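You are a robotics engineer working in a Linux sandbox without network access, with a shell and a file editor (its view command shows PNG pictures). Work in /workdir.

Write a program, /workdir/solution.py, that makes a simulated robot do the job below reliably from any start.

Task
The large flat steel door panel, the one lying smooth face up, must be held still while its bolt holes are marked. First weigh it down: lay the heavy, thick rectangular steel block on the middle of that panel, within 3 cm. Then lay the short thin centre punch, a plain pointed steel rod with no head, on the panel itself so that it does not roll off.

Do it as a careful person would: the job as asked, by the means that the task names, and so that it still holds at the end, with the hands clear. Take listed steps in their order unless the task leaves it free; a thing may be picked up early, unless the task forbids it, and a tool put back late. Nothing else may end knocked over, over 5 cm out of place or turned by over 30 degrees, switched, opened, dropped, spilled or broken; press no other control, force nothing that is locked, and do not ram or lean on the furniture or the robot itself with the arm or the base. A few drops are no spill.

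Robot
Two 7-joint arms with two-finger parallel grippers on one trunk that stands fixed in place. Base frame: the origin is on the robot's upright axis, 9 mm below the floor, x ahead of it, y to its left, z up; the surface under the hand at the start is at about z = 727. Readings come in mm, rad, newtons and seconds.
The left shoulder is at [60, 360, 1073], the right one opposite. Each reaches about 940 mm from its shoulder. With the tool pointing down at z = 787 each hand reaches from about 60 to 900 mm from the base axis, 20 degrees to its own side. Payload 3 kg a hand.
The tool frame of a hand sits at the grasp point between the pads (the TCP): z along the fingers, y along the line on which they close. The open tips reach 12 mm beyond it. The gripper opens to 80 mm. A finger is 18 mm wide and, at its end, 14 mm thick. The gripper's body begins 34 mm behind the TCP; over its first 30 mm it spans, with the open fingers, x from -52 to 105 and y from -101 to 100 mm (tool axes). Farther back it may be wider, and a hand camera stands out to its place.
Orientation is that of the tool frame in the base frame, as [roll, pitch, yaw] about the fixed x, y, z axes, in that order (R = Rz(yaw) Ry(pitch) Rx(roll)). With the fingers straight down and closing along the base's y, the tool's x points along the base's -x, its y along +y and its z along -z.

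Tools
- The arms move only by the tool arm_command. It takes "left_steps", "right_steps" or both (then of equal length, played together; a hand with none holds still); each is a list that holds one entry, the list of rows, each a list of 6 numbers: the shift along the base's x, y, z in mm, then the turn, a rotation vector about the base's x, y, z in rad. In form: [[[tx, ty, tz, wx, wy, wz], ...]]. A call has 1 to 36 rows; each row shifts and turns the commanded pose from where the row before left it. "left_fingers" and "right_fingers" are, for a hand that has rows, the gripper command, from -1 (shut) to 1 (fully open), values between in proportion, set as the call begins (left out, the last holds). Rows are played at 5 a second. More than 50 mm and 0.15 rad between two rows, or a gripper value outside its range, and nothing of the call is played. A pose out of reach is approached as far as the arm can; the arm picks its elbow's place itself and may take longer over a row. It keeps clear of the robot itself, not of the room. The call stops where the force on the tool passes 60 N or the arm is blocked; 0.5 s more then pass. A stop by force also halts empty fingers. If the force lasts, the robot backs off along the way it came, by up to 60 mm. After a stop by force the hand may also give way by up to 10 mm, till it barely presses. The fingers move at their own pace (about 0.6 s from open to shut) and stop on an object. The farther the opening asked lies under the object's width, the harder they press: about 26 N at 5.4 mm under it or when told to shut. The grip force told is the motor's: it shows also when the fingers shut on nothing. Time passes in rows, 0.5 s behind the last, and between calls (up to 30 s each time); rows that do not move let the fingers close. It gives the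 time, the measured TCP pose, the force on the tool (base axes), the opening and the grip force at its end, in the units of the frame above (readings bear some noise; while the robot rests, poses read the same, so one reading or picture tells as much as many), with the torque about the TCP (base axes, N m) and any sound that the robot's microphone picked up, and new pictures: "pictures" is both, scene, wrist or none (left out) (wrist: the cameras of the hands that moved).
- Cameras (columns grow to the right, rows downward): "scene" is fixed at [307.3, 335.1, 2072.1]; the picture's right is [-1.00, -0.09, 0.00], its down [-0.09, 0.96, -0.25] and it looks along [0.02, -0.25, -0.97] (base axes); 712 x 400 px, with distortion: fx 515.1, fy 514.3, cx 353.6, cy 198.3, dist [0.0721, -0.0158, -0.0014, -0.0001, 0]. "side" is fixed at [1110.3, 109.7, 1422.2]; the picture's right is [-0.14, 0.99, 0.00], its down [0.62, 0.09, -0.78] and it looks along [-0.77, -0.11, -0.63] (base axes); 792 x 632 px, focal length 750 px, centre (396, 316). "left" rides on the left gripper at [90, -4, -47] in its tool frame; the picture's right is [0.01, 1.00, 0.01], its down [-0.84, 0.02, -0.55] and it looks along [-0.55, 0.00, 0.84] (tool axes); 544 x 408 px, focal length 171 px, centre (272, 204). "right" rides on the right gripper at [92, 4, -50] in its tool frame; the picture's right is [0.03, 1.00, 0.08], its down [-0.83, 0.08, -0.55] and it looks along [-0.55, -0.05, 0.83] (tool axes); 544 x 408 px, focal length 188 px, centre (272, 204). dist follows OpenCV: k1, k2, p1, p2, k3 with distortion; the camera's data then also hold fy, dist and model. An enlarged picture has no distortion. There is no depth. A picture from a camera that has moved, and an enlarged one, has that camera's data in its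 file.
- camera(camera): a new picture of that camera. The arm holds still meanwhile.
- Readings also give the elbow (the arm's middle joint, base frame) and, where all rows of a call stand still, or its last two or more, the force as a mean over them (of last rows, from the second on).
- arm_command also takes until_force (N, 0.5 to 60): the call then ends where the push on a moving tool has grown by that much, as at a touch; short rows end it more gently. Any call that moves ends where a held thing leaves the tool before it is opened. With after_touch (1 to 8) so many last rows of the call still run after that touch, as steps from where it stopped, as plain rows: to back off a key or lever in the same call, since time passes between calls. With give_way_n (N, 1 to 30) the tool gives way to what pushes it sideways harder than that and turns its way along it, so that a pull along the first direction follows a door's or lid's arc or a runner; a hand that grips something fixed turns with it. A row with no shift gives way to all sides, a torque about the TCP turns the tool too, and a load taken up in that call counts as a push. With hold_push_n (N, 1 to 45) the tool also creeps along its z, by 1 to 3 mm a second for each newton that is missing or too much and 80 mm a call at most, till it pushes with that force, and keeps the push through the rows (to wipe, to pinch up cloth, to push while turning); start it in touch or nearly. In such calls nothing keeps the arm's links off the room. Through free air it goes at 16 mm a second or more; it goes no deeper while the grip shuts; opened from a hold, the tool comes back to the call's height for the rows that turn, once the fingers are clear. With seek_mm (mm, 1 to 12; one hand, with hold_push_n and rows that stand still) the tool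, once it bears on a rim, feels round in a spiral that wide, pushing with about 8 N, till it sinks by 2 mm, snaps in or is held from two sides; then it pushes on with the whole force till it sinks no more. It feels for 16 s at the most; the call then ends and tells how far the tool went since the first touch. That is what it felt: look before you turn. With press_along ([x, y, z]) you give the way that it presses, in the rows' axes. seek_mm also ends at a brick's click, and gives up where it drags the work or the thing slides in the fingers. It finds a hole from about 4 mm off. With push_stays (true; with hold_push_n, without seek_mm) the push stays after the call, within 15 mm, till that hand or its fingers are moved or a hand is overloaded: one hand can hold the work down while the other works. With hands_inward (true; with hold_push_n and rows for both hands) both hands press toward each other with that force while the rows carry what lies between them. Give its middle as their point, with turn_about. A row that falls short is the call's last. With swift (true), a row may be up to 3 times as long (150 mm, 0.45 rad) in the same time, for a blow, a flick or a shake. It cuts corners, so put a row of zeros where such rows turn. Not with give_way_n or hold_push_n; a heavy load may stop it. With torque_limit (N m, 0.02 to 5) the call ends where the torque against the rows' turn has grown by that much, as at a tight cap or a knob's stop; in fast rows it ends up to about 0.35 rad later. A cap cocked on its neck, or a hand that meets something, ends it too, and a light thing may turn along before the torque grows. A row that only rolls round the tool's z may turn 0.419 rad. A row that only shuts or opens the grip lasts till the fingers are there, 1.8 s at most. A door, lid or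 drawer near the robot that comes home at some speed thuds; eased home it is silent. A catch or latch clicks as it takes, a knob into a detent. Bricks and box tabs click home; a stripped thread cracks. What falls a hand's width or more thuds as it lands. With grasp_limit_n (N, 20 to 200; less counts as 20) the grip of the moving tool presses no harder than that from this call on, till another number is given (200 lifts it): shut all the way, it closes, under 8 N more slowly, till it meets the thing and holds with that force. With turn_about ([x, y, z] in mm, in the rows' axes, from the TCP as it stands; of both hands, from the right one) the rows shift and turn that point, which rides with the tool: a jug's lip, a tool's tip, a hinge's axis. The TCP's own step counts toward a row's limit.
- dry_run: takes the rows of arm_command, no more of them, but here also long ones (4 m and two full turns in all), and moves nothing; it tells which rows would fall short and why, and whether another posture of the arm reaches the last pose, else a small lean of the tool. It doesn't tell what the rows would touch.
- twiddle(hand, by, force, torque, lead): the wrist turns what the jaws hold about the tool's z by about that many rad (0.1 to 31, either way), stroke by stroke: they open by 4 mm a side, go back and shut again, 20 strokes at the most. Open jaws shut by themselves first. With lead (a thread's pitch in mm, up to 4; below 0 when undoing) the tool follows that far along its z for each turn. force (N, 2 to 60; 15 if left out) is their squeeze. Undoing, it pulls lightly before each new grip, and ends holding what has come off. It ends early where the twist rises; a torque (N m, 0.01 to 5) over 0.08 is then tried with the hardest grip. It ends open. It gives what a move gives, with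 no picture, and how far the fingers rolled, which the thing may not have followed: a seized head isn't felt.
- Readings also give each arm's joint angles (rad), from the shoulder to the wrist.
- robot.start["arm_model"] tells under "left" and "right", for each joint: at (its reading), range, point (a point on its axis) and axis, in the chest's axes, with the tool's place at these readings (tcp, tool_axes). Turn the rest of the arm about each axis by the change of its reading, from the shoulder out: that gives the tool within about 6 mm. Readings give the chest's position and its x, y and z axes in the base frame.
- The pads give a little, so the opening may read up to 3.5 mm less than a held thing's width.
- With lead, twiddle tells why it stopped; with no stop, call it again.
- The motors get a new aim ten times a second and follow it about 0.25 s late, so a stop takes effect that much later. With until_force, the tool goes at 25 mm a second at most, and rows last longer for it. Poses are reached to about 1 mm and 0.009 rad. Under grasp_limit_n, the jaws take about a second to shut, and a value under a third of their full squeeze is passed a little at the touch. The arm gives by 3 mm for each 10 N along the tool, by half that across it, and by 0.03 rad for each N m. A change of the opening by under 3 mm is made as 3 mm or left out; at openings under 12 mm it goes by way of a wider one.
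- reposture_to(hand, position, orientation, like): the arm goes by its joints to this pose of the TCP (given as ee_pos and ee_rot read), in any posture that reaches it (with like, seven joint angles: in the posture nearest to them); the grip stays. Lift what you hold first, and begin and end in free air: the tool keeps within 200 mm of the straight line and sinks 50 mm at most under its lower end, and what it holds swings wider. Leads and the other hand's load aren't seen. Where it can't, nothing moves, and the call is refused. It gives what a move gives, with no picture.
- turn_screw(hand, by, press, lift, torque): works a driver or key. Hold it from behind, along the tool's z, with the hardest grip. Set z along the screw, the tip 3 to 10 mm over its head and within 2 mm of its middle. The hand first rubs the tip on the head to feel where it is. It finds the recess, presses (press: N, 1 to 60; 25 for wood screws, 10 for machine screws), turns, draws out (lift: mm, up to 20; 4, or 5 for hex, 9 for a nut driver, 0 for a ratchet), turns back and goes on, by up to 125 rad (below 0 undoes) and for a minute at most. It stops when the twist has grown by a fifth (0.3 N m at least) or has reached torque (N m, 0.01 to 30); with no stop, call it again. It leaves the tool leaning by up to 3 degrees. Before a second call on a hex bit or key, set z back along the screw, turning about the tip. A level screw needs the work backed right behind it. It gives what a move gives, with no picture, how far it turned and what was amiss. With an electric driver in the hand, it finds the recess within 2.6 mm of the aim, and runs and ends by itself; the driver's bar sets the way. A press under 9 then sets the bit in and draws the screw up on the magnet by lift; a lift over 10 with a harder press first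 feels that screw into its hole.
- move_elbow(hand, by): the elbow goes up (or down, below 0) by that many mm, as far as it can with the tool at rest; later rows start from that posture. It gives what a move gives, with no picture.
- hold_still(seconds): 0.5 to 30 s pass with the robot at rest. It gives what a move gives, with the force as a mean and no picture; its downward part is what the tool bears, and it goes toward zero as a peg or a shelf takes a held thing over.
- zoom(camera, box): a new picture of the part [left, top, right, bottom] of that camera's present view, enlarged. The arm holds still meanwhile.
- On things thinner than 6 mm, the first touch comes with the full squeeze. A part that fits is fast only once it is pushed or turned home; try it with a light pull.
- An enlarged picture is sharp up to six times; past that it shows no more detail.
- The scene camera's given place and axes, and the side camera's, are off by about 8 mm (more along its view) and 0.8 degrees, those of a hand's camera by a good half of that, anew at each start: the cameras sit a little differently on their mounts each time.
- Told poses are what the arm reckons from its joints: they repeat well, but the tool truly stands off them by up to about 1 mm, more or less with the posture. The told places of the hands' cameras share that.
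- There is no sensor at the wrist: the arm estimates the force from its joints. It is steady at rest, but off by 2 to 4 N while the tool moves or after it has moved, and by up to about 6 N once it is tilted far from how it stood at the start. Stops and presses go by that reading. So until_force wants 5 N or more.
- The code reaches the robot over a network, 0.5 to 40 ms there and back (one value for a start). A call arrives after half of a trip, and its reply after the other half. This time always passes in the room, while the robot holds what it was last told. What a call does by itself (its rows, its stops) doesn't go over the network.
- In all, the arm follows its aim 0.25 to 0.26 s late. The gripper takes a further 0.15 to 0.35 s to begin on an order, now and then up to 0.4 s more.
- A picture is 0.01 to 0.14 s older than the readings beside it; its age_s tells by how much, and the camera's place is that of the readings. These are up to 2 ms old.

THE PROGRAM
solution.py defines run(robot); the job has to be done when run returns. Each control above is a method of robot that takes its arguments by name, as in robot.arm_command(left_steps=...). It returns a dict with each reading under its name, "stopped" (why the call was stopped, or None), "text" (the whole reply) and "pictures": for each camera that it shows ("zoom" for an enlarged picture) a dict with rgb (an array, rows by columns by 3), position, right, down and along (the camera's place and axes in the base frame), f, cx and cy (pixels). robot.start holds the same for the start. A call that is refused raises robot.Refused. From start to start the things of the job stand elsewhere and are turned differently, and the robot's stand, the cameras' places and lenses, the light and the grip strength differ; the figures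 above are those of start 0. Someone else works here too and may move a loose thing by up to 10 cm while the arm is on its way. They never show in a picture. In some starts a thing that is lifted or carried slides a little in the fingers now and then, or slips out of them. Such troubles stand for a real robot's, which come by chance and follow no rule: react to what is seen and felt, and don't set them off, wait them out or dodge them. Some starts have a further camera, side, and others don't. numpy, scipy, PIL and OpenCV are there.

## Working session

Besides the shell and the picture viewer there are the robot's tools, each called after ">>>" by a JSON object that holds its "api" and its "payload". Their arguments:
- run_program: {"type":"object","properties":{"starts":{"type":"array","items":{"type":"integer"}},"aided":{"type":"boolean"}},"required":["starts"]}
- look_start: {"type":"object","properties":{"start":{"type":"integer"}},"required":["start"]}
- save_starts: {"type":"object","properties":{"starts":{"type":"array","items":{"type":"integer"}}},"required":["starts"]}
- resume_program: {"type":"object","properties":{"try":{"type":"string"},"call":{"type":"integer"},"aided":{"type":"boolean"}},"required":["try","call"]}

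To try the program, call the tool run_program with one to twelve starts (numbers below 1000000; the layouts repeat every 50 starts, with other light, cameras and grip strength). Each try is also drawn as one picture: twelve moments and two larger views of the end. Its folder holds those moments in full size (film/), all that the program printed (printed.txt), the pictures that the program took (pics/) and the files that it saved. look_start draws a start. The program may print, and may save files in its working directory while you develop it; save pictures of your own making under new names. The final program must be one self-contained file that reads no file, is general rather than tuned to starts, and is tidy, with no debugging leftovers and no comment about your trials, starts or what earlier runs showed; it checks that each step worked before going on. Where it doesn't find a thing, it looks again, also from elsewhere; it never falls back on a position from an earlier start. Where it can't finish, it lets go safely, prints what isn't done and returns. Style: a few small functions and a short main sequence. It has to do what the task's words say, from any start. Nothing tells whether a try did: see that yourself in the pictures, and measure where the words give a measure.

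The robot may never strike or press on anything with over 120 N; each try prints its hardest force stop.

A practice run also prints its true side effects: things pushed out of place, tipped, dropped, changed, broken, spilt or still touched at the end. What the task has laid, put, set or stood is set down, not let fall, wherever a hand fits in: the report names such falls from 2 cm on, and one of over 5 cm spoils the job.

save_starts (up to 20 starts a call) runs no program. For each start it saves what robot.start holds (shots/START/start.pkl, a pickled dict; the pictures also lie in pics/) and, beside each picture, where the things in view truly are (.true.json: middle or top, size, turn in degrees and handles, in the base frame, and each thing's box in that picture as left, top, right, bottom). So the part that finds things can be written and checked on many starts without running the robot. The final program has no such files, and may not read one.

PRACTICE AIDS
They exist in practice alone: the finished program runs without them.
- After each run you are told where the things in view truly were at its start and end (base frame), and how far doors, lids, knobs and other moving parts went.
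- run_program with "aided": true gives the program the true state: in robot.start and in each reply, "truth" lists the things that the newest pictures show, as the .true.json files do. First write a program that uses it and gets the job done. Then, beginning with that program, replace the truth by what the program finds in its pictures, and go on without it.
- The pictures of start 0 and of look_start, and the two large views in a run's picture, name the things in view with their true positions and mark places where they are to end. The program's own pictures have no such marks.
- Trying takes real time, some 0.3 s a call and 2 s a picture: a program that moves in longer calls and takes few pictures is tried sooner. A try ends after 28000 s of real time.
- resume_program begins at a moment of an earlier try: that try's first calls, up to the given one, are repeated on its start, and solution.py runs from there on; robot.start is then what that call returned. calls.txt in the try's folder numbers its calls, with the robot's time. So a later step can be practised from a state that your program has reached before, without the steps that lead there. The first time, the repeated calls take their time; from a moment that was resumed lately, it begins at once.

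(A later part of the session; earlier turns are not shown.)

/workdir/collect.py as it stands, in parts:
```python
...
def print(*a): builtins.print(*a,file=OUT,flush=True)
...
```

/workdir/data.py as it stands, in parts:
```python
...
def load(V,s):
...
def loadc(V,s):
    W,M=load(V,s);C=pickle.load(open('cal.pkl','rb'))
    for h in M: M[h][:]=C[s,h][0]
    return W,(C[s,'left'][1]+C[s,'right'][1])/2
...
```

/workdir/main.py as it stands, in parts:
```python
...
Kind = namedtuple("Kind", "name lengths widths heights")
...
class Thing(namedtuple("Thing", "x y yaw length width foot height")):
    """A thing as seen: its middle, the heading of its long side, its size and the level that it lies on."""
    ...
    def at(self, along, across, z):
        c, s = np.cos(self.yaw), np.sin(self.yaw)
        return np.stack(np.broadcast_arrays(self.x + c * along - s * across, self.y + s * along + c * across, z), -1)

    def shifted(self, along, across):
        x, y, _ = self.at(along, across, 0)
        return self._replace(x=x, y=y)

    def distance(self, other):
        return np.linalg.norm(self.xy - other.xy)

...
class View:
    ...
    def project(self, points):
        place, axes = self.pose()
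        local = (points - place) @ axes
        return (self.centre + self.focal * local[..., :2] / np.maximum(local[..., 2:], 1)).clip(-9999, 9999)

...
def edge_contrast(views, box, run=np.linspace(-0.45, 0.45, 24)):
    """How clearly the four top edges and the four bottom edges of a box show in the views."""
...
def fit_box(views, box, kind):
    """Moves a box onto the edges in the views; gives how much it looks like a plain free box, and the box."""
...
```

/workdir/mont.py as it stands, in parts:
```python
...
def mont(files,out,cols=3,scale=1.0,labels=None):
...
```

```bash
cd /workdir && cut -c1-520 runs/007_start6/out.txt
```

```text
DRY 335 0 {'stopped': None, 'text': 'every row is in reach', 'every row is in reach': '', 'truth': [{'name': 'steel backing bar', 'centre': [347.0, 411.0, 753.0], 'size': [128.0, 52.0, 25.0], 'yaw': 15.0, 'tilt': 0, 'foot_top_z': [741.0, 766.0]}, {'name': 'steel cabinet door panel', 'centre': [507.0, -29.0, 756.0], 'size': [503.0, 301.0, 31.0], 'yaw': -83.0, 'tilt': 0, 'foot_top_z': [741.0, 771.0]}, {'name': 'centre punch', 'centre': [520.0, -334.0, 745.0], 'size': [9.0, 9.0, 76.0], 'yaw': 16.0, 'tilt': 90, 'foot_t
   real ['left_ee_pos: [334.9, 359.8, 878.2]', 'left_joint angles: [-0.984, -1.094, 1.384, 2.997, 1.314, 1.126, -0.827]', 'left_elbow: [-24.1, 87.0, 1232.0]', "left joints allow a turn about the tool's z of: [2.967, -2.967]"]
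elbow ['left_ee_pos: [420.0, 400.4, 1000.6]', 'left_joint angles: [-1.115, -0.838, 0.993, 2.695, 0.759, 1.127, -0.703]', 'left_elbow: [31.9, 146.1, 1318.1]']
DRY 335 -60 {'stopped': None, 'text': 'every row is in reach', 'every row is in reach': '', 'truth': [{'name': 'steel backing bar', 'centre': [347.0, 411.0, 753.0], 'size': [128.0, 52.0, 25.0], 'yaw': 15.0, 'tilt': 0, 'foot_top_z': [741.0, 766.0]}, {'name': 'steel cabinet door panel', 'centre': [507.0, -29.0, 756.0], 'size': [503.0, 301.0, 31.0], 'yaw': -83.0, 'tilt': 0, 'foot_top_z': [741.0, 771.0]}, {'name': 'centre punch', 'centre': [520.0, -334.0, 745.0], 'size': [9.0, 9.0, 76.0], 'yaw': 16.0, 'tilt': 90, 'foot
   real ['left_ee_pos: [334.6, 360.2, 878.5]', 'left_joint angles: [-0.874, -0.801, 1.225, 3.023, 1.124, 0.846, -0.724]', 'left_elbow: [-14.0, 150.8, 1313.1]', "left joints allow a turn about the tool's z of: [2.967, -2.793]"]
elbow ['left_ee_pos: [420.2, 399.8, 999.8]', 'left_joint angles: [-1.333, -1.154, 1.138, 2.66, 1.004, 1.389, -0.892]', 'left_elbow: [67.9, 74.9, 1233.1]']
DRY 335 -130 {'stopped': None, 'text': 'every row is in reach', 'every row is in reach': '', 'truth': [{'name': 'steel backing bar', 'centre': [347.0, 411.0, 753.0], 'size': [128.0, 52.0, 25.0], 'yaw': 15.0, 'tilt': 0, 'foot_top_z': [741.0, 766.0]}, {'name': 'steel cabinet door panel', 'centre': [507.0, -29.0, 756.0], 'size': [503.0, 301.0, 31.0], 'yaw': -83.0, 'tilt': 0, 'foot_top_z': [741.0, 771.0]}, {'name': 'centre punch', 'centre': [520.0, -334.0, 745.0], 'size': [9.0, 9.0, 76.0], 'yaw': 16.0, 'tilt': 90, 'foo
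   real ['left_ee_pos: [335.5, 359.8, 877.1]', 'left_joint angles: [-1.012, -1.208, 1.429, 2.99, 1.374, 1.232, -0.853]', 'left_elbow: [-25.1, 69.9, 1196.0]', "left joints allow a turn about the tool's z of: [2.967, -2.967]"]
DRY 290 0 {'stopped': None, 'text': 'left hand would fall short: row 5, 6, 8, 10 (row 5: joint 2, 4 at its end (1 is at the shoulder); short by 24.0 mm and 0.0 rad; another posture of the arm reaches the last pose)', 'left hand would fall short': 'row 5, 6, 8, 10 (row 5: joint 2, 4 at its end (1 is at the shoulder); short by 24.0 mm and 0.0 rad; another posture of the arm reaches the last pose)', 'truth': [{'name': 'steel backing bar', 'centre': [347.0, 411.0, 753.0], 'size': [128.0, 52.0, 25.0], 'yaw': 15.0, 'tilt
   real ['left_ee_pos: [308.6, 365.7, 922.8]', 'left_joint angles: [-1.016, -1.716, 1.328, 3.033, 1.342, 1.745, -0.911]', 'left_elbow: [-38.0, 49.9, 1046.9]', 'left hand out of reach, approached as far as the arm can: row 5 (row 5: joint 2, 4 at its end (1 is at the shoulder); short by 24.0 mm and 0.0 rad)', "left joints allow a turn about the tool's z of: [2.618, -2.967]"]
elbow ['left_ee_pos: [420.7, 399.4, 1000.4]', 'left_joint angles: [-1.162, -0.883, 1.03, 2.684, 0.803, 1.171, -0.737]', 'left_elbow: [38.9, 132.0, 1306.3]']
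DRY 290 -60 {'stopped': None, 'text': 'left hand would fall short: row 5, 6, 8, 10 (row 5: joint 2, 4 at its end (1 is at the shoulder); short by 22.0 mm and 0.0 rad; another posture of the arm reaches the last pose)', 'left hand would fall short': 'row 5, 6, 8, 10 (row 5: joint 2, 4 at its end (1 is at the shoulder); short by 22.0 mm and 0.0 rad; another posture of the arm reaches the last pose)', 'truth': [{'name': 'steel backing bar', 'centre': [347.0, 411.0, 753.0], 'size': [128.0, 52.0, 25.0], 'yaw': 15.0, 'ti
   real ['left_ee_pos: [309.2, 364.9, 922.9]', 'left_joint angles: [-1.016, -1.721, 1.328, 3.032, 1.344, 1.752, -0.909]', 'left_elbow: [-38.2, 49.9, 1045.1]', 'left hand out of reach, approached as far as the arm can: row 5 (row 5: joint 2, 4 at its end (1 is at the shoulder); short by 22.0 mm and 0.0 rad)', "left joints allow a turn about the tool's z of: [2.618, -2.967]"]
elbow ['left_ee_pos: [420.0, 400.1, 1000.2]', 'left_joint angles: [-1.326, -1.131, 1.133, 2.658, 0.986, 1.377, -0.881]', 'left_elbow: [66.7, 79.1, 1238.9]']
DRY 290 -130 {'stopped': None, 'text': 'left hand would fall short: row 5, 6, 8, 10 (row 5: joint 2, 4 at its end (1 is at the shoulder); short by 23.0 mm and 0.0 rad; another posture of the arm reaches the last pose)', 'left hand would fall short': 'row 5, 6, 8, 10 (row 5: joint 2, 4 at its end (1 is at the shoulder); short by 23.0 mm and 0.0 rad; another posture of the arm reaches the last pose)', 'truth': [{'name': 'steel backing bar', 'centre': [347.0, 411.0, 753.0], 'size': [128.0, 52.0, 25.0], 'yaw': 15.0, 't
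   real ['left_ee_pos: [308.1, 365.6, 922.5]', 'left_joint angles: [-1.021, -1.723, 1.33, 3.032, 1.34, 1.754, -0.911]', 'left_elbow: [-36.8, 49.1, 1044.9]', 'left hand out of reach, approached as far as the arm can: row 5 (row 5: joint 2, 4 at its end (1 is at the shoulder); short by 23.0 mm and 0.0 rad)', "left joints allow a turn about the tool's z of: [2.618, -2.967]"]
DRY 240 0 {'stopped': None, 'text': 'left hand would fall short: row 4, 5, 6, 7, 8, 10, 12 (row 4: joint 2, 4 at its end (1 is at the shoulder); short by 29.0 mm and 0.0 rad; another posture of the arm reaches the last pose)', 'left hand would fall short': 'row 4, 5, 6, 7, 8, 10, 12 (row 4: joint 2, 4 at its end (1 is at the shoulder); short by 29.0 mm and 0.0 rad; another posture of the arm reaches the last pose)', 'truth': [{'name': 'steel backing bar', 'centre': [347.0, 411.0, 753.0], 'size': [128.0, 52.0, 25.0]
   real ['left_ee_pos: [301.4, 373.4, 940.3]', 'left_joint angles: [-1.047, -1.719, 1.239, 3.033, 1.248, 1.761, -0.941]', 'left_elbow: [-31.0, 47.0, 1052.9]', 'left hand out of reach, approached as far as the arm can: row 4 (row 4: joint 2, 4 at its end (1 is at the shoulder); short by 29.0 mm and 0.0 rad)', "left joints allow a turn about the tool's z of: [2.618, -2.967]"]
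elbow ['left_ee_pos: [419.8, 400.0, 1000.6]', 'left_joint angles: [-1.143, -0.859, 1.012, 2.686, 0.775, 1.155, -0.716]', 'left_elbow: [35.8, 138.8, 1313.1]']
DRY 240 -60 {'stopped': None, 'text': 'left hand would fall short: row 4, 5, 6, 7, 8, 10, 12 (row 4: joint 2, 4 at its end (1 is at the shoulder); short by 28.0 mm and 0.0 rad; another posture of the arm reaches the last pose)', 'left hand would fall short': 'row 4, 5, 6, 7, 8, 10, 12 (row 4: joint 2, 4 at its end (1 is at the shoulder); short by 28.0 mm and 0.0 rad; another posture of the arm reaches the last pose)', 'truth': [{'name': 'steel backing bar', 'centre': [347.0, 411.0, 753.0], 'size': [128.0, 52.0, 25.
   real ['left_ee_pos: [300.8, 373.7, 940.4]', 'left_joint angles: [-1.049, -1.719, 1.237, 3.032, 1.243, 1.765, -0.946]', 'left_elbow: [-30.2, 47.0, 1053.1]', 'left hand out of reach, approached as far as the arm can: row 4 (row 4: joint 2, 4 at its end (1 is at the shoulder); short by 28.0 mm and 0.0 rad)', "left joints allow a turn about the tool's z of: [2.618, -2.967]"]
elbow ['left_ee_pos: [420.1, 399.3, 1000.1]', 'left_joint angles: [-1.318, -1.107, 1.129, 2.653, 0.965, 1.365, -0.866]', 'left_elbow: [64.8, 82.9, 1245.9]']
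DRY 240 -130 {'stopped': None, 'text': 'left hand would fall short: row 4, 5, 6, 7, 8, 10, 12 (row 4: joint 2, 4 at its end (1 is at the shoulder); short by 28.0 mm and 0.0 rad; another posture of the arm reaches the last pose)', 'left hand would fall short': 'row 4, 5, 6, 7, 8, 10, 12 (row 4: joint 2, 4 at its end (1 is at the shoulder); short by 28.0 mm and 0.0 rad; another posture of the arm reaches the last pose)', 'truth': [{'name': 'steel backing bar', 'centre': [347.0, 411.0, 753.0], 'size': [128.0, 52.0, 25
   real ['left_ee_pos: [300.6, 373.1, 940.1]', 'left_joint angles: [-1.045, -1.721, 1.239, 3.032, 1.246, 1.765, -0.942]', 'left_elbow: [-30.9, 46.8, 1053.0]', 'left hand out of reach, approached as far as the arm can: row 4 (row 4: joint 2, 4 at its end (1 is at the shoulder); short by 28.0 mm and 0.0 rad)', "left joints allow a turn about the tool's z of: [2.618, -2.967]"]
```

View /workdir/runs/006_start6/film.png

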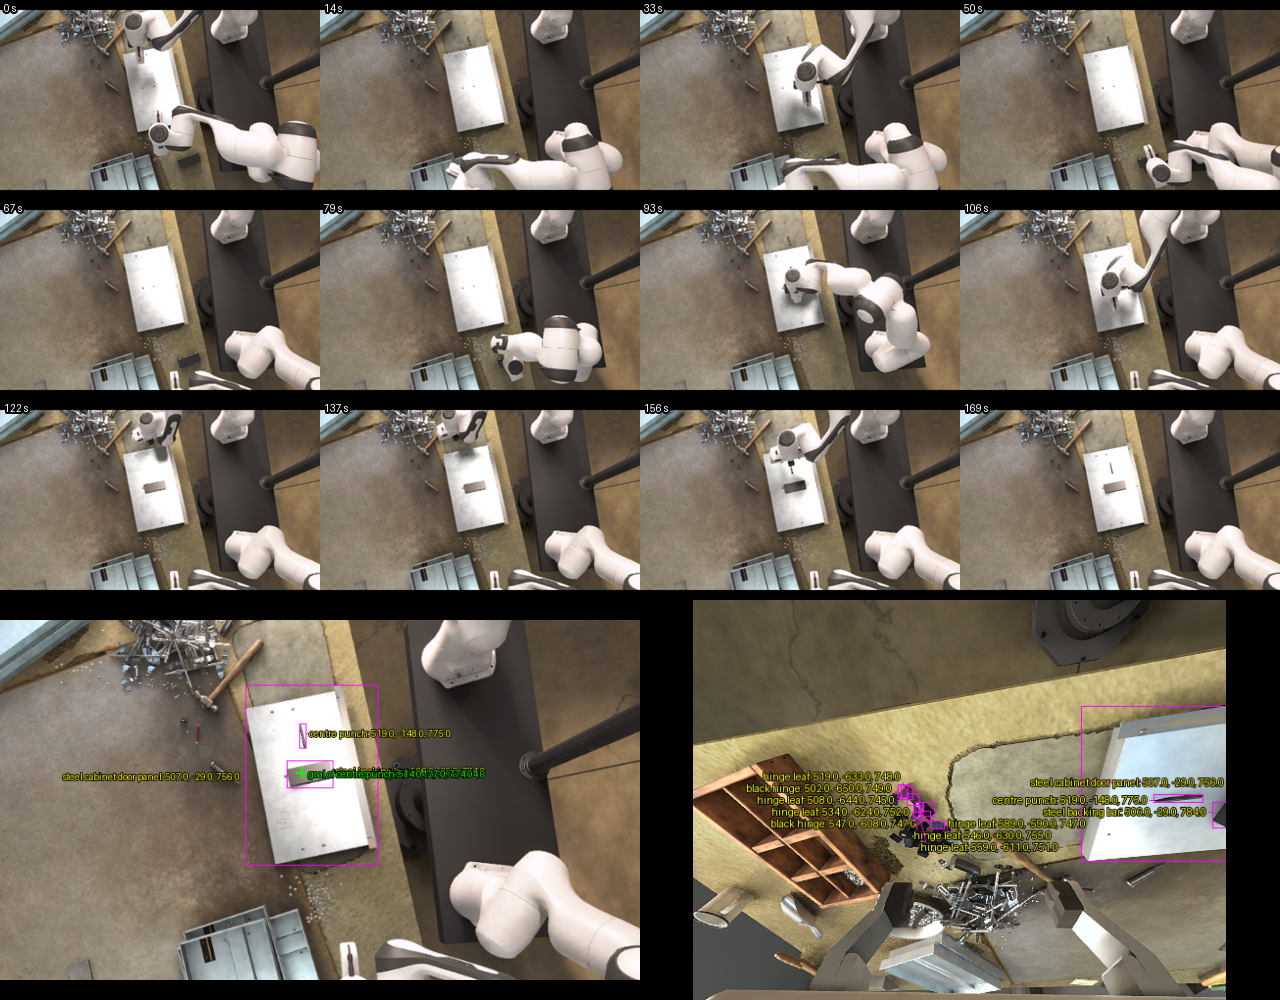

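```bash
cd /workdir && cat data.py mont.py && sed -n 1,200p collect.py | grep -n -i -A12 "lblift" | head -40; python3 - <<'EOF'
import pickle,numpy as np
from scipy.spatial.transform import Rotation as R
st,log=pickle.load(open('runs/006_start6/log.pkl','rb'))
m=st['arm_model']['left']; P=np.array(m['point']);A=np.array(m['axis'])
w=P[3]+R.from_rotvec(A[3]*(3.033-m['at'][3])).apply(P[4]-P[3])
print('dmin',np.linalg.norm(w-P[0]))
EOF
```

```text
import pickle,glob,numpy as np
from scipy.spatial.transform import Rotation
BL,PA,PU='steel backing bar','steel cabinet door panel','centre punch'
S=[1,2,3,7,9,13,15,23,25,28,30,33]
def load(V,s):
    L=pickle.load(open(f'runs/004_start{s}/log.pkl','rb'))
    M={'left':np.zeros(6),'right':np.zeros(6)};out={}
    for l in L:
        w=20 if l['tag'].startswith('pp') else 8 if l['tag']=='plift' else 55 if l['tag'] in('blift','bcarry') else 80
        v=V.View(l['pic'],M[l['hand']],np.array(l['pos']),Rotation.from_euler('xyz',l['rot']),w)
        v.truth=l['truth'];v.tcp=np.array(l['pos']);v.rgb=l['pic']['rgb']
        out[l['hand'][0]+l['tag']]=v
    return out,M
def loadc(V,s):
    W,M=load(V,s);C=pickle.load(open('cal.pkl','rb'))
    for h in M: M[h][:]=C[s,h][0]
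    return W,(C[s,'left'][1]+C[s,'right'][1])/2
def show(c,seen=None):
    im=np.clip(np.exp(c)-15,0,255).astype(np.uint8)[...,::-1].copy()
    if seen is not None: im[~seen]//=3
    return im
import sys,cv2,numpy as np
def mont(files,out,cols=3,scale=1.0,labels=None):
    ims=[cv2.imread(f) if isinstance(f,str) else f for f in files]
    ims=[cv2.resize(i,None,fx=scale,fy=scale,interpolation=cv2.INTER_AREA if scale<1 else cv2.INTER_CUBIC) for i in ims]
    ims=[cv2.cvtColor(i,cv2.COLOR_GRAY2BGR) if i.ndim==2 else i for i in ims]
    h=max(i.shape[0] for i in ims);w=max(i.shape[1] for i in ims)
    rows=-(-len(ims)//cols)
    M=np.zeros((rows*h,cols*w,3),np.uint8)
    for k,i in enumerate(ims):
        r,c=divmod(k,cols);M[r*h:r*h+i.shape[0],c*w:c*w+i.shape[1]]=i
        if labels: cv2.putText(M,str(labels[k]),(c*w+4,r*h+16),0,0.55,(0,255,255),1)
    cv2.imwrite(out,M)
dmin 213.82047940354047
```

```bash
cd /workdir && python3 - <<'EOF'
import main as V, data, numpy as np, pickle
from mont import mont
ims=[];lab=[]
for s in (1,7,15,25):
    W,z=data.loadc(V,s)
    for k in ('lblift','lbcarry','rplift'):
        ims.append(W[k].rgb[...,::-1].copy());lab.append(f'{s} {k}')
        t=[t for t in W[k].truth if t['name']==data.BL]
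        print(s,k,W[k].tcp,round(z,1),t and (t[0]['centre'],t[0]['tilt']))
mont(ims,'v/held.png',3,0.75,lab)
EOF
```

```text
Traceback (most recent call last):
  File "<stdin>", line 8, in <module>
TypeError: string indices must be integers, not 'str'
```

View /workdir/v/held.png

```text
The path /workdir/v/held.png does not exist. Please provide a valid path.
```

```bash
cd /workdir && python3 - <<'EOF'
import main as V, data, numpy as np, pickle
from mont import mont
ims=[];lab=[]
for s in (1,7,15,25):
    W,z=data.loadc(V,s)
    for k in ('lblift','lbcarry','rplift'):
        ims.append(W[k].rgb[...,::-1].copy());lab.append(f'{s} {k}')
        t=W[k].truth.get(data.BL)
        print(s,k,W[k].tcp,round(z,1),t and (t['centre'],t['tilt']))
mont(ims,'v/held.png',3,0.75,lab)
EOF
```

```text
1 lblift [414.1 349.1 789.4] 727.9 ([415.0, 349.0, 786.0], 0)
1 lbcarry [552.3 -18.5 788.9] 727.9 ([553.0, -18.0, 786.0], 0)
1 rplift [ 509.6 -335.6  784.4] 727.9 ([554.0, -20.0, 770.0], 0)
7 lblift [590.6 535.  896.8] 832.8 ([591.0, 535.0, 895.0], 0)
7 lbcarry [555.9 -88.9 896.6] 832.8 ([556.0, -89.0, 895.0], 0)
7 rplift [ 489.3 -433.5  892.8] 832.8 ([556.0, -90.0, 880.0], 0)
15 lblift [410.4 284.3 774.3] 714.1 ([409.0, 285.0, 771.0], 0)
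15 lbcarry [562.  -21.9 773.1] 714.1 ([561.0, -21.0, 770.0], 0)
15 rplift [ 519.1 -318.9  768.4] 714.1 ([562.0, -22.0, 756.0], 0)
25 lblift [417.2 275.9 865.3] 799.9 ([417.0, 276.0, 864.0], 0)
25 lbcarry [547.2 -85.3 864.7] 799.9 ([548.0, -86.0, 863.0], 0)
25 rplift [ 505.6 -419.9  860.3] 799.9 ([548.0, -87.0, 847.0], 0)
```

View /workdir/v/held.png

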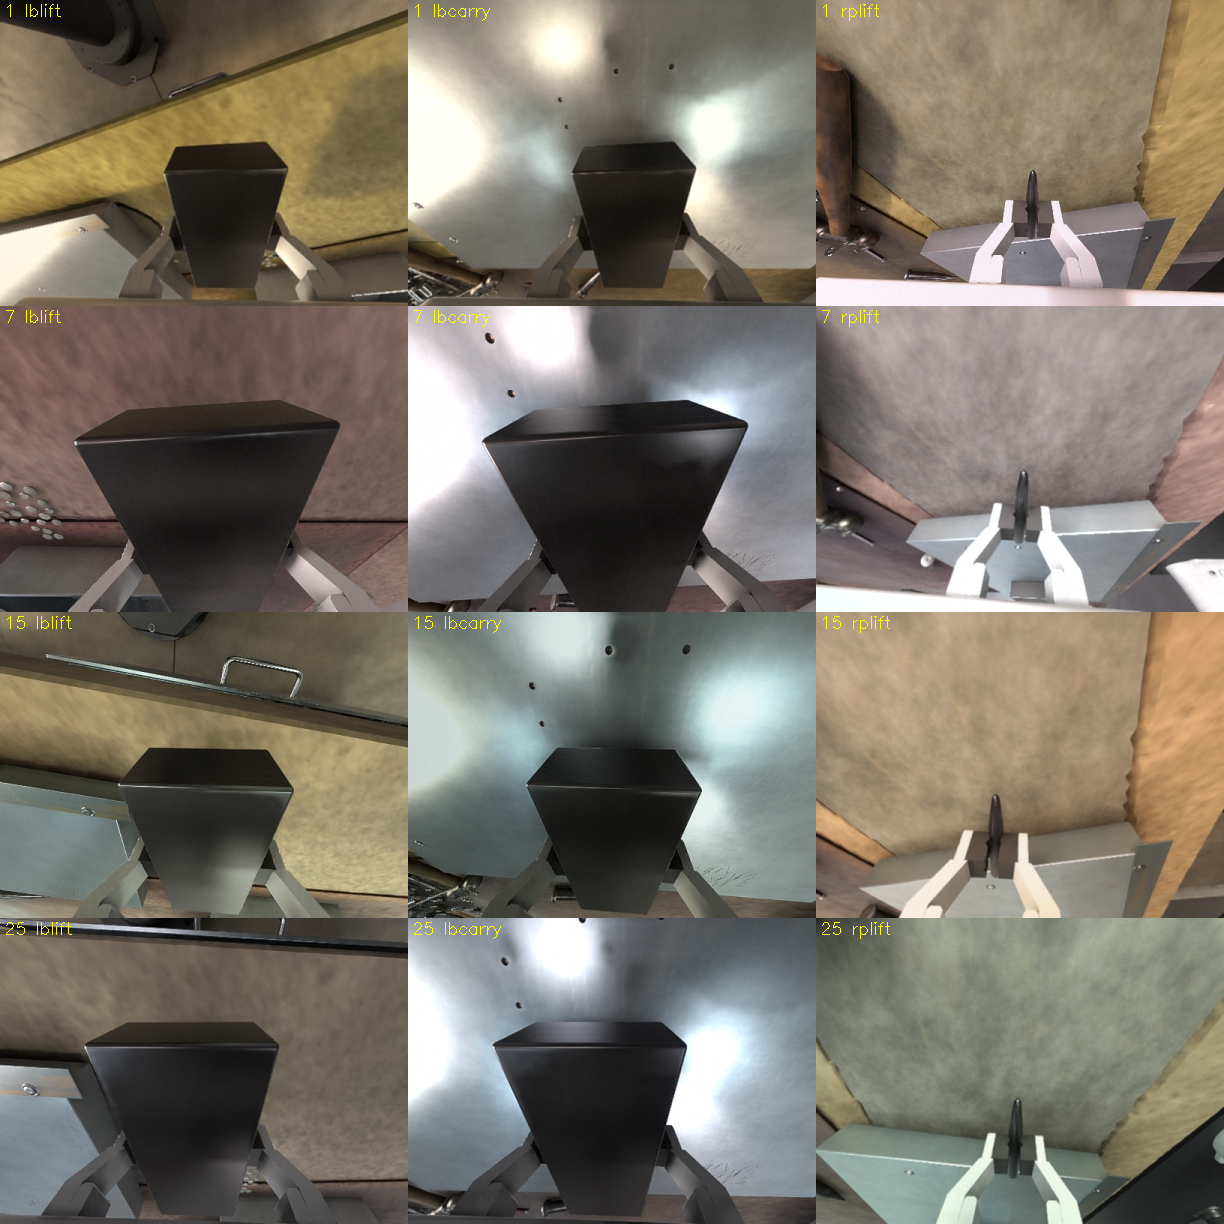

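```bash
cd /workdir && cat > t_grip.py <<'EOF'
import main as V, data, numpy as np, pickle
def scan(v,b):
    sh=np.arange(-70,71,1.0)
    sc=[max(V.edge_contrast([v],b.shifted(d,0)._replace(foot=b.foot+dz)).sum() for dz in (-3,-1.5,0,1.5,3)) for d in sh]
    sc=np.array(sc);i=sc.argmax()
    return sh[i],sc[i].round(2),sh[abs(sh)>14][sc[abs(sh)>14].argmax()],sc[abs(sh)>14].max().round(2)
for s in data.S:
    W,z=data.loadc(V,s)
    for k in ('lblift','lbcarry'):
        t=W[k].truth[data.BL];c=t['centre'];L,Wd,H=t['size']
        b=V.Thing(c[0],c[1],np.radians(t['yaw']),L,Wd,c[2]-H/2,H)
        print(s,k,*scan(W[k],b),end=' | ')
    print()
EOF
time python3 t_grip.py
```

```text
1 lblift 2.0 1.75 18.0 0.98 | 1 lbcarry 1.0 1.95 20.0 1.24 | 
2 lblift 2.0 0.99 17.0 0.53 | 2 lbcarry 1.0 1.05 -17.0 0.61 | 
3 lblift 0.0 0.92 23.0 0.45 | 3 lbcarry 0.0 0.97 -16.0 0.61 | 
7 lblift 0.0 1.09 -64.0 0.39 | 7 lbcarry 0.0 1.24 -64.0 0.63 | 
9 lblift 0.0 1.36 -18.0 0.82 | 9 lbcarry 1.0 1.37 -17.0 0.89 | 
13 lblift 1.0 0.97 28.0 0.56 | 13 lbcarry 1.0 1.08 26.0 0.66 | 
15 lblift 1.0 1.11 -20.0 0.54 | 15 lbcarry 0.0 0.87 -15.0 0.67 | 
23 lblift 25.0 0.9 25.0 0.9 | 23 lbcarry 1.0 1.14 23.0 0.85 | 
25 lblift 2.0 1.24 -21.0 1.0 | 25 lbcarry 10.0 1.09 -55.0 0.65 | 
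28 lblift 0.0 1.16 -17.0 0.54 | 28 lbcarry 1.0 1.15 -67.0 0.54 | 
30 lblift 0.0 0.99 -15.0 0.6 | 30 lbcarry 0.0 1.52 -29.0 0.74 | 
33 lblift -1.0 1.04 -16.0 0.52 | 33 lbcarry -2.0 0.89 19.0 0.59 | 
real	0m3.738s
user	0m3.670s
sys	0m0.228s
```

```bash
cd /workdir && cat > t_grip.py <<'EOF'
import main as V, data, numpy as np, pickle,sys
def runs(a,b): return np.r_[-b:-a:12j,a:b:12j]
rin,rout=runs(.3,.48),runs(.53,.68)
def scan(v,b):
    sh=np.arange(-70,71,1.0)
    def m(b): return V.edge_contrast([v],b,rin).sum()-V.edge_contrast([v],b,rout).sum()
    sc=[max(m(b.shifted(d,e)._replace(width=b.width+f)) for e in (-1,0,1) for f in (-2,0,2)) for d in sh]
    sc=np.array(sc);i=sc.argmax()
    return sh[i],sc[i].round(2),sh[abs(sh)>14][sc[abs(sh)>14].argmax()],sc[abs(sh)>14].max().round(2)
for s in data.S:
    W,z=data.loadc(V,s)
    for k in ('lblift','lbcarry'):
        t=W[k].truth[data.BL];c=t['centre'];L,Wd,H=t['size']
        b=V.Thing(c[0],c[1],np.radians(t['yaw']),L,Wd,c[2]-H/2,H)
        print(s,k,*scan(W[k],b),end=' | ')
    print()
EOF
time python3 t_grip.py
```

```text
1 lblift 1.0 1.9 64.0 0.7 | 1 lbcarry 0.0 1.8 70.0 1.03 | 
2 lblift 2.0 1.23 -15.0 0.45 | 2 lbcarry 2.0 1.37 -15.0 0.41 | 
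3 lblift 1.0 1.29 -15.0 0.36 | 3 lbcarry 1.0 1.31 -15.0 0.43 | 
7 lblift 0.0 1.13 -19.0 0.48 | 7 lbcarry 0.0 1.49 -15.0 0.54 | 
9 lblift -1.0 1.22 -38.0 0.45 | 9 lbcarry 0.0 1.61 -16.0 0.77 | 
13 lblift 2.0 1.23 -18.0 0.53 | 13 lbcarry 1.0 1.35 -19.0 0.41 | 
15 lblift 1.0 1.14 -24.0 0.42 | 15 lbcarry 1.0 1.0 -17.0 0.47 | 
23 lblift -60.0 0.24 -60.0 0.24 | 23 lbcarry 1.0 1.11 61.0 0.65 | 
25 lblift 1.0 1.51 -23.0 0.67 | 25 lbcarry 0.0 1.33 -18.0 0.66 | 
28 lblift 1.0 1.03 -15.0 0.57 | 28 lbcarry 1.0 1.31 -15.0 0.58 | 
30 lblift -1.0 0.98 -18.0 0.57 | 30 lbcarry 0.0 1.7 -16.0 0.69 | 
33 lblift -1.0 1.26 -15.0 0.28 | 33 lbcarry 0.0 1.17 -15.0 0.47 | 
real	0m10.276s
user	0m10.288s
sys	0m0.168s
```

```bash
cd /workdir && python3 - <<'EOF'
import main as V, data, numpy as np, cv2, pickle
from mont import mont
W,z=data.loadc(V,23);ims=[]
L=pickle.load(open('runs/004_start23/log.pkl','rb'))
for l in L:
    if l['tag'] in('blift','bcarry'): print({k:v for k,v in l['pic'].items() if k!='rgb'})
for k in ('lb60','lblift','lbcarry'):
    v=W[k];t=v.truth[data.BL];c=t['centre'];L,Wd,H=t['size'];print(v.tcp,t)
    b=V.Thing(c[0],c[1],np.radians(t['yaw']),L,Wd,c[2]-H/2,H)
    im=v.rgb[...,::-1].copy()
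    for zz in (b.top,b.foot):
        p=v.project(b.at(np.array([1,1,-1,-1])*L/2,np.array([1,-1,-1,1])*Wd/2,zz))
        cv2.polylines(im,[p.astype(np.int32)],True,(0,255,0),1)
    ims.append(im)
mont(ims,'v/held.png',3,0.8)
EOF
```

```text
{'position': array([442.9, 497.9, 836.6]), 'right': array([ 0.0675,  0.9978, -0.0014]), 'down': array([ 0.8289, -0.0553,  0.5567]), 'along': array([ 0.5553, -0.0388, -0.8307]), 'f': 202.9, 'cx': 272.0, 'cy': 204.0, 'age_s': 0.112}
{'position': array([420.9, -48.9, 837. ]), 'right': array([-0.0679,  0.9977, -0.0023]), 'down': array([0.831 , 0.0578, 0.5533]), 'along': array([ 0.5522,  0.0357, -0.833 ]), 'f': 202.9, 'cx': 272.0, 'cy': 204.0, 'age_s': 0.135}
[535.4 484.5 800.7] {'name': 'steel backing bar', 'centre': [535.0, 485.0, 741.0], 'size': [126.0, 51.0, 25.0], 'yaw': -11.0, 'tilt': 0, 'foot_top_z': [729.0, 754.0]}
[535.3 485.3 789. ] {'name': 'steel backing bar', 'centre': [535.0, 485.0, 741.0], 'size': [126.0, 51.0, 25.0], 'yaw': -11.0, 'tilt': 0, 'foot_top_z': [729.0, 754.0]}
[514.  -49.2 789.1] {'name': 'steel backing bar', 'centre': [515.0, -49.0, 785.0], 'size': [126.0, 51.0, 25.0], 'yaw': -3.0, 'tilt': 0, 'foot_top_z': [772.0, 798.0]}
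```

View /workdir/v/held.png

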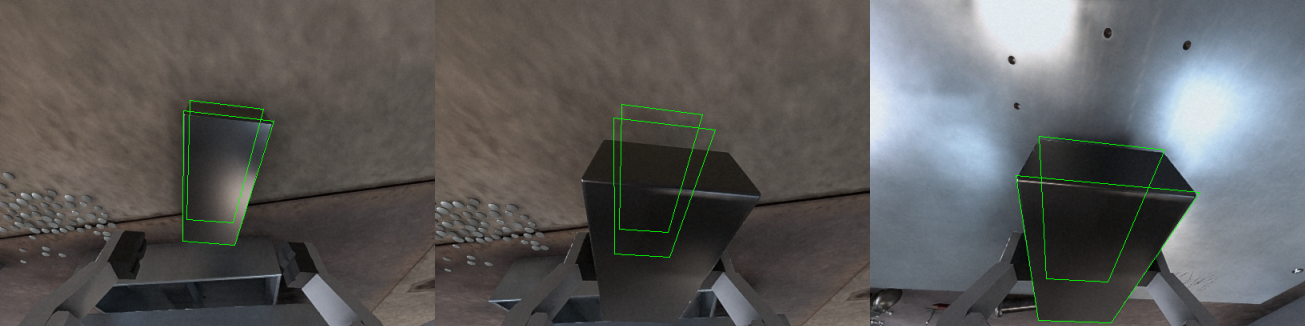

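```bash
cd /workdir && cat > t_grip.py <<'EOF'
import main as V, data, numpy as np, pickle,sys
rng=np.random.default_rng(0)
for s in data.S:
    W,z=data.loadc(V,s)
    print(s,end=' ')
    for k in ('lblift','lbcarry'):
        if (s,k)==(23,'lblift'): continue
        t=W[k].truth[data.BL];c=t['centre'];L,Wd,H=t['size']
        b0=V.Thing(c[0],c[1],np.radians(t['yaw']),L,Wd,c[2]-H/2,H)
        for off in (0,0,0,22,-37):
            n=rng.normal(0,1.2,6)
            b=V.Thing(c[0]+n[0],c[1]+n[1],b0.yaw,L+n[2],Wd+n[3],b0.foot+n[4],H+n[5]).shifted(off,0)
            kind=V.Kind('b',*((x-2,x+2) for x in (b.length,b.width,b.height)))
            r=sorted((V.fit_box([W[k]],b.shifted(d,0),kind) for d in range(-60,61,15)),reverse=True)
            other=[x[0] for x in r if x[1].distance(b0)>10]
            print('%.0f/%.2f'%(r[0][1].distance(b0),r[0][0]-other[0]),end=' ')
        print('|',end=' ')
    print()
EOF
time python3 t_grip.py
```

```text
1 2/0.24 2/0.18 1/0.27 2/0.17 1/0.33 | 1/0.22 3/0.08 15/0.00 0/0.20 2/0.26 | 
2 3/0.02 3/0.03 6/0.03 6/0.01 3/0.02 | 6/0.05 2/0.03 21/0.00 6/0.02 5/0.06 | 
3 58/0.00 9/0.01 57/0.00 63/0.00 12/0.00 | 20/0.00 11/0.00 7/0.05 87/0.00 10/0.07 | 
7 1/0.05 6/0.03 1/0.06 2/0.07 2/0.06 | 1/0.09 2/0.10 2/0.06 5/0.03 12/0.00 | 
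9 4/0.02 1/0.07 2/0.02 1/0.05 1/0.08 | 0/0.06 3/0.01 2/0.05 2/0.05 0/0.06 | 
13 6/0.05 1/0.07 2/0.08 4/0.05 2/0.04 | 8/0.05 1/0.03 2/0.06 1/0.05 0/0.02 | 
15 54/0.00 61/0.00 65/0.00 75/0.00 22/0.00 | 13/0.00 15/0.00 12/0.00 75/0.00 3/0.02 | 
23 11/0.00 54/0.00 2/0.02 49/0.00 1/0.01 | 
25 3/0.03 1/0.05 1/0.03 77/0.00 101/0.00 | 1/0.01 3/0.07 2/0.11 12/0.00 1/0.05 | 
28 2/0.08 1/0.12 9/0.00 2/0.07 3/0.05 | 3/0.10 2/0.10 3/0.06 1/0.06 2/0.06 | 
30 1/0.05 1/0.06 1/0.07 1/0.04 1/0.03 | 2/0.07 1/0.10 6/0.02 3/0.07 1/0.09 | 
33 1/0.00 10/0.00 10/0.00 61/0.00 3/0.04 | 10/0.04 3/0.01 2/0.01 4/0.01 23/0.00 | 
real	0m48.490s
user	0m48.493s
sys	0m0.164s
```

```bash
cd /workdir && cat > t_grip.py <<'EOF'
import main as V, data, numpy as np, pickle,sys,itertools
rng=np.random.default_rng(0)
def scan(view, box):
    inside, outside = (np.r_[-b:-a:12j, a:b:12j] for a, b in ((0.3, 0.48), (0.53, 0.68)))
    tried = (box.shifted(along, across)._replace(foot=box.foot + up)
             for along, across, up in itertools.product(range(-66, 67, 3), (-1, 0, 1), range(-4, 5, 1)))
    return sorted(((V.edge_contrast([view], b, inside).sum() - V.edge_contrast([view], b, outside).sum(),b) for b in tried),reverse=True)
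for s in data.S:
    W,z=data.loadc(V,s)
    print(s,end=' ')
    for k in ('lblift','lbcarry'):
        if (s,k)==(23,'lblift'): continue
        t=W[k].truth[data.BL];c=t['centre'];L,Wd,H=t['size']
        b0=V.Thing(c[0],c[1],np.radians(t['yaw']),L,Wd,c[2]-H/2,H)
        for off in (0,0,0,22):
            n=rng.normal(0,1.3,6)
            b=V.Thing(*W[k].tcp[:2],b0.yaw,L+n[2],Wd+n[3]/2,b0.foot+n[4],H+n[5]).shifted(off,0)
            r=scan(W[k],b)
            other=[x[0] for x in r if x[1].distance(b0)>12]
            print('%.0f/%.2f'%(r[0][1].distance(b0),r[0][0]-other[0]),end=' ')
        print('|',end=' ')
    print()
EOF
time python3 t_grip.py
```

```text
1 2/1.39 2/0.98 1/0.99 3/0.82 | 1/0.46 2/0.91 2/0.98 3/0.31 | 
2 1/0.49 3/0.44 3/0.72 2/0.82 | 3/1.05 1/0.50 3/0.91 2/0.73 | 
3 1/0.75 2/0.80 1/0.59 4/0.70 | 1/0.49 2/0.56 3/0.37 1/0.50 | 
7 1/0.68 1/0.48 1/0.62 1/1.11 | 1/0.61 1/0.48 1/0.66 1/0.55 | 
9 1/0.89 1/0.73 1/0.61 1/1.17 | 0/1.05 0/0.95 0/0.86 2/0.55 | 
13 3/0.68 3/0.44 3/0.73 1/0.82 | 2/0.83 2/0.60 2/0.53 3/0.39 | 
15 2/0.49 1/0.79 2/0.88 2/0.42 | 1/0.48 1/0.77 1/0.81 2/0.71 | 
23 2/0.67 2/0.23 1/0.42 3/0.14 | 
25 3/0.32 1/0.52 1/0.58 1/0.93 | 1/0.67 1/0.50 2/0.47 1/0.80 | 
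28 1/0.23 1/0.64 0/0.56 2/0.28 | 0/0.42 0/0.35 1/0.96 2/0.55 | 
30 1/0.39 7/0.36 1/0.21 1/0.14 | 1/0.95 2/0.49 1/0.27 0/0.97 | 
33 1/0.88 1/0.62 2/0.49 1/0.65 | 1/0.45 1/0.48 1/0.80 1/0.86 | 
real	0m33.925s
user	0m33.967s
sys	0m0.136s
```

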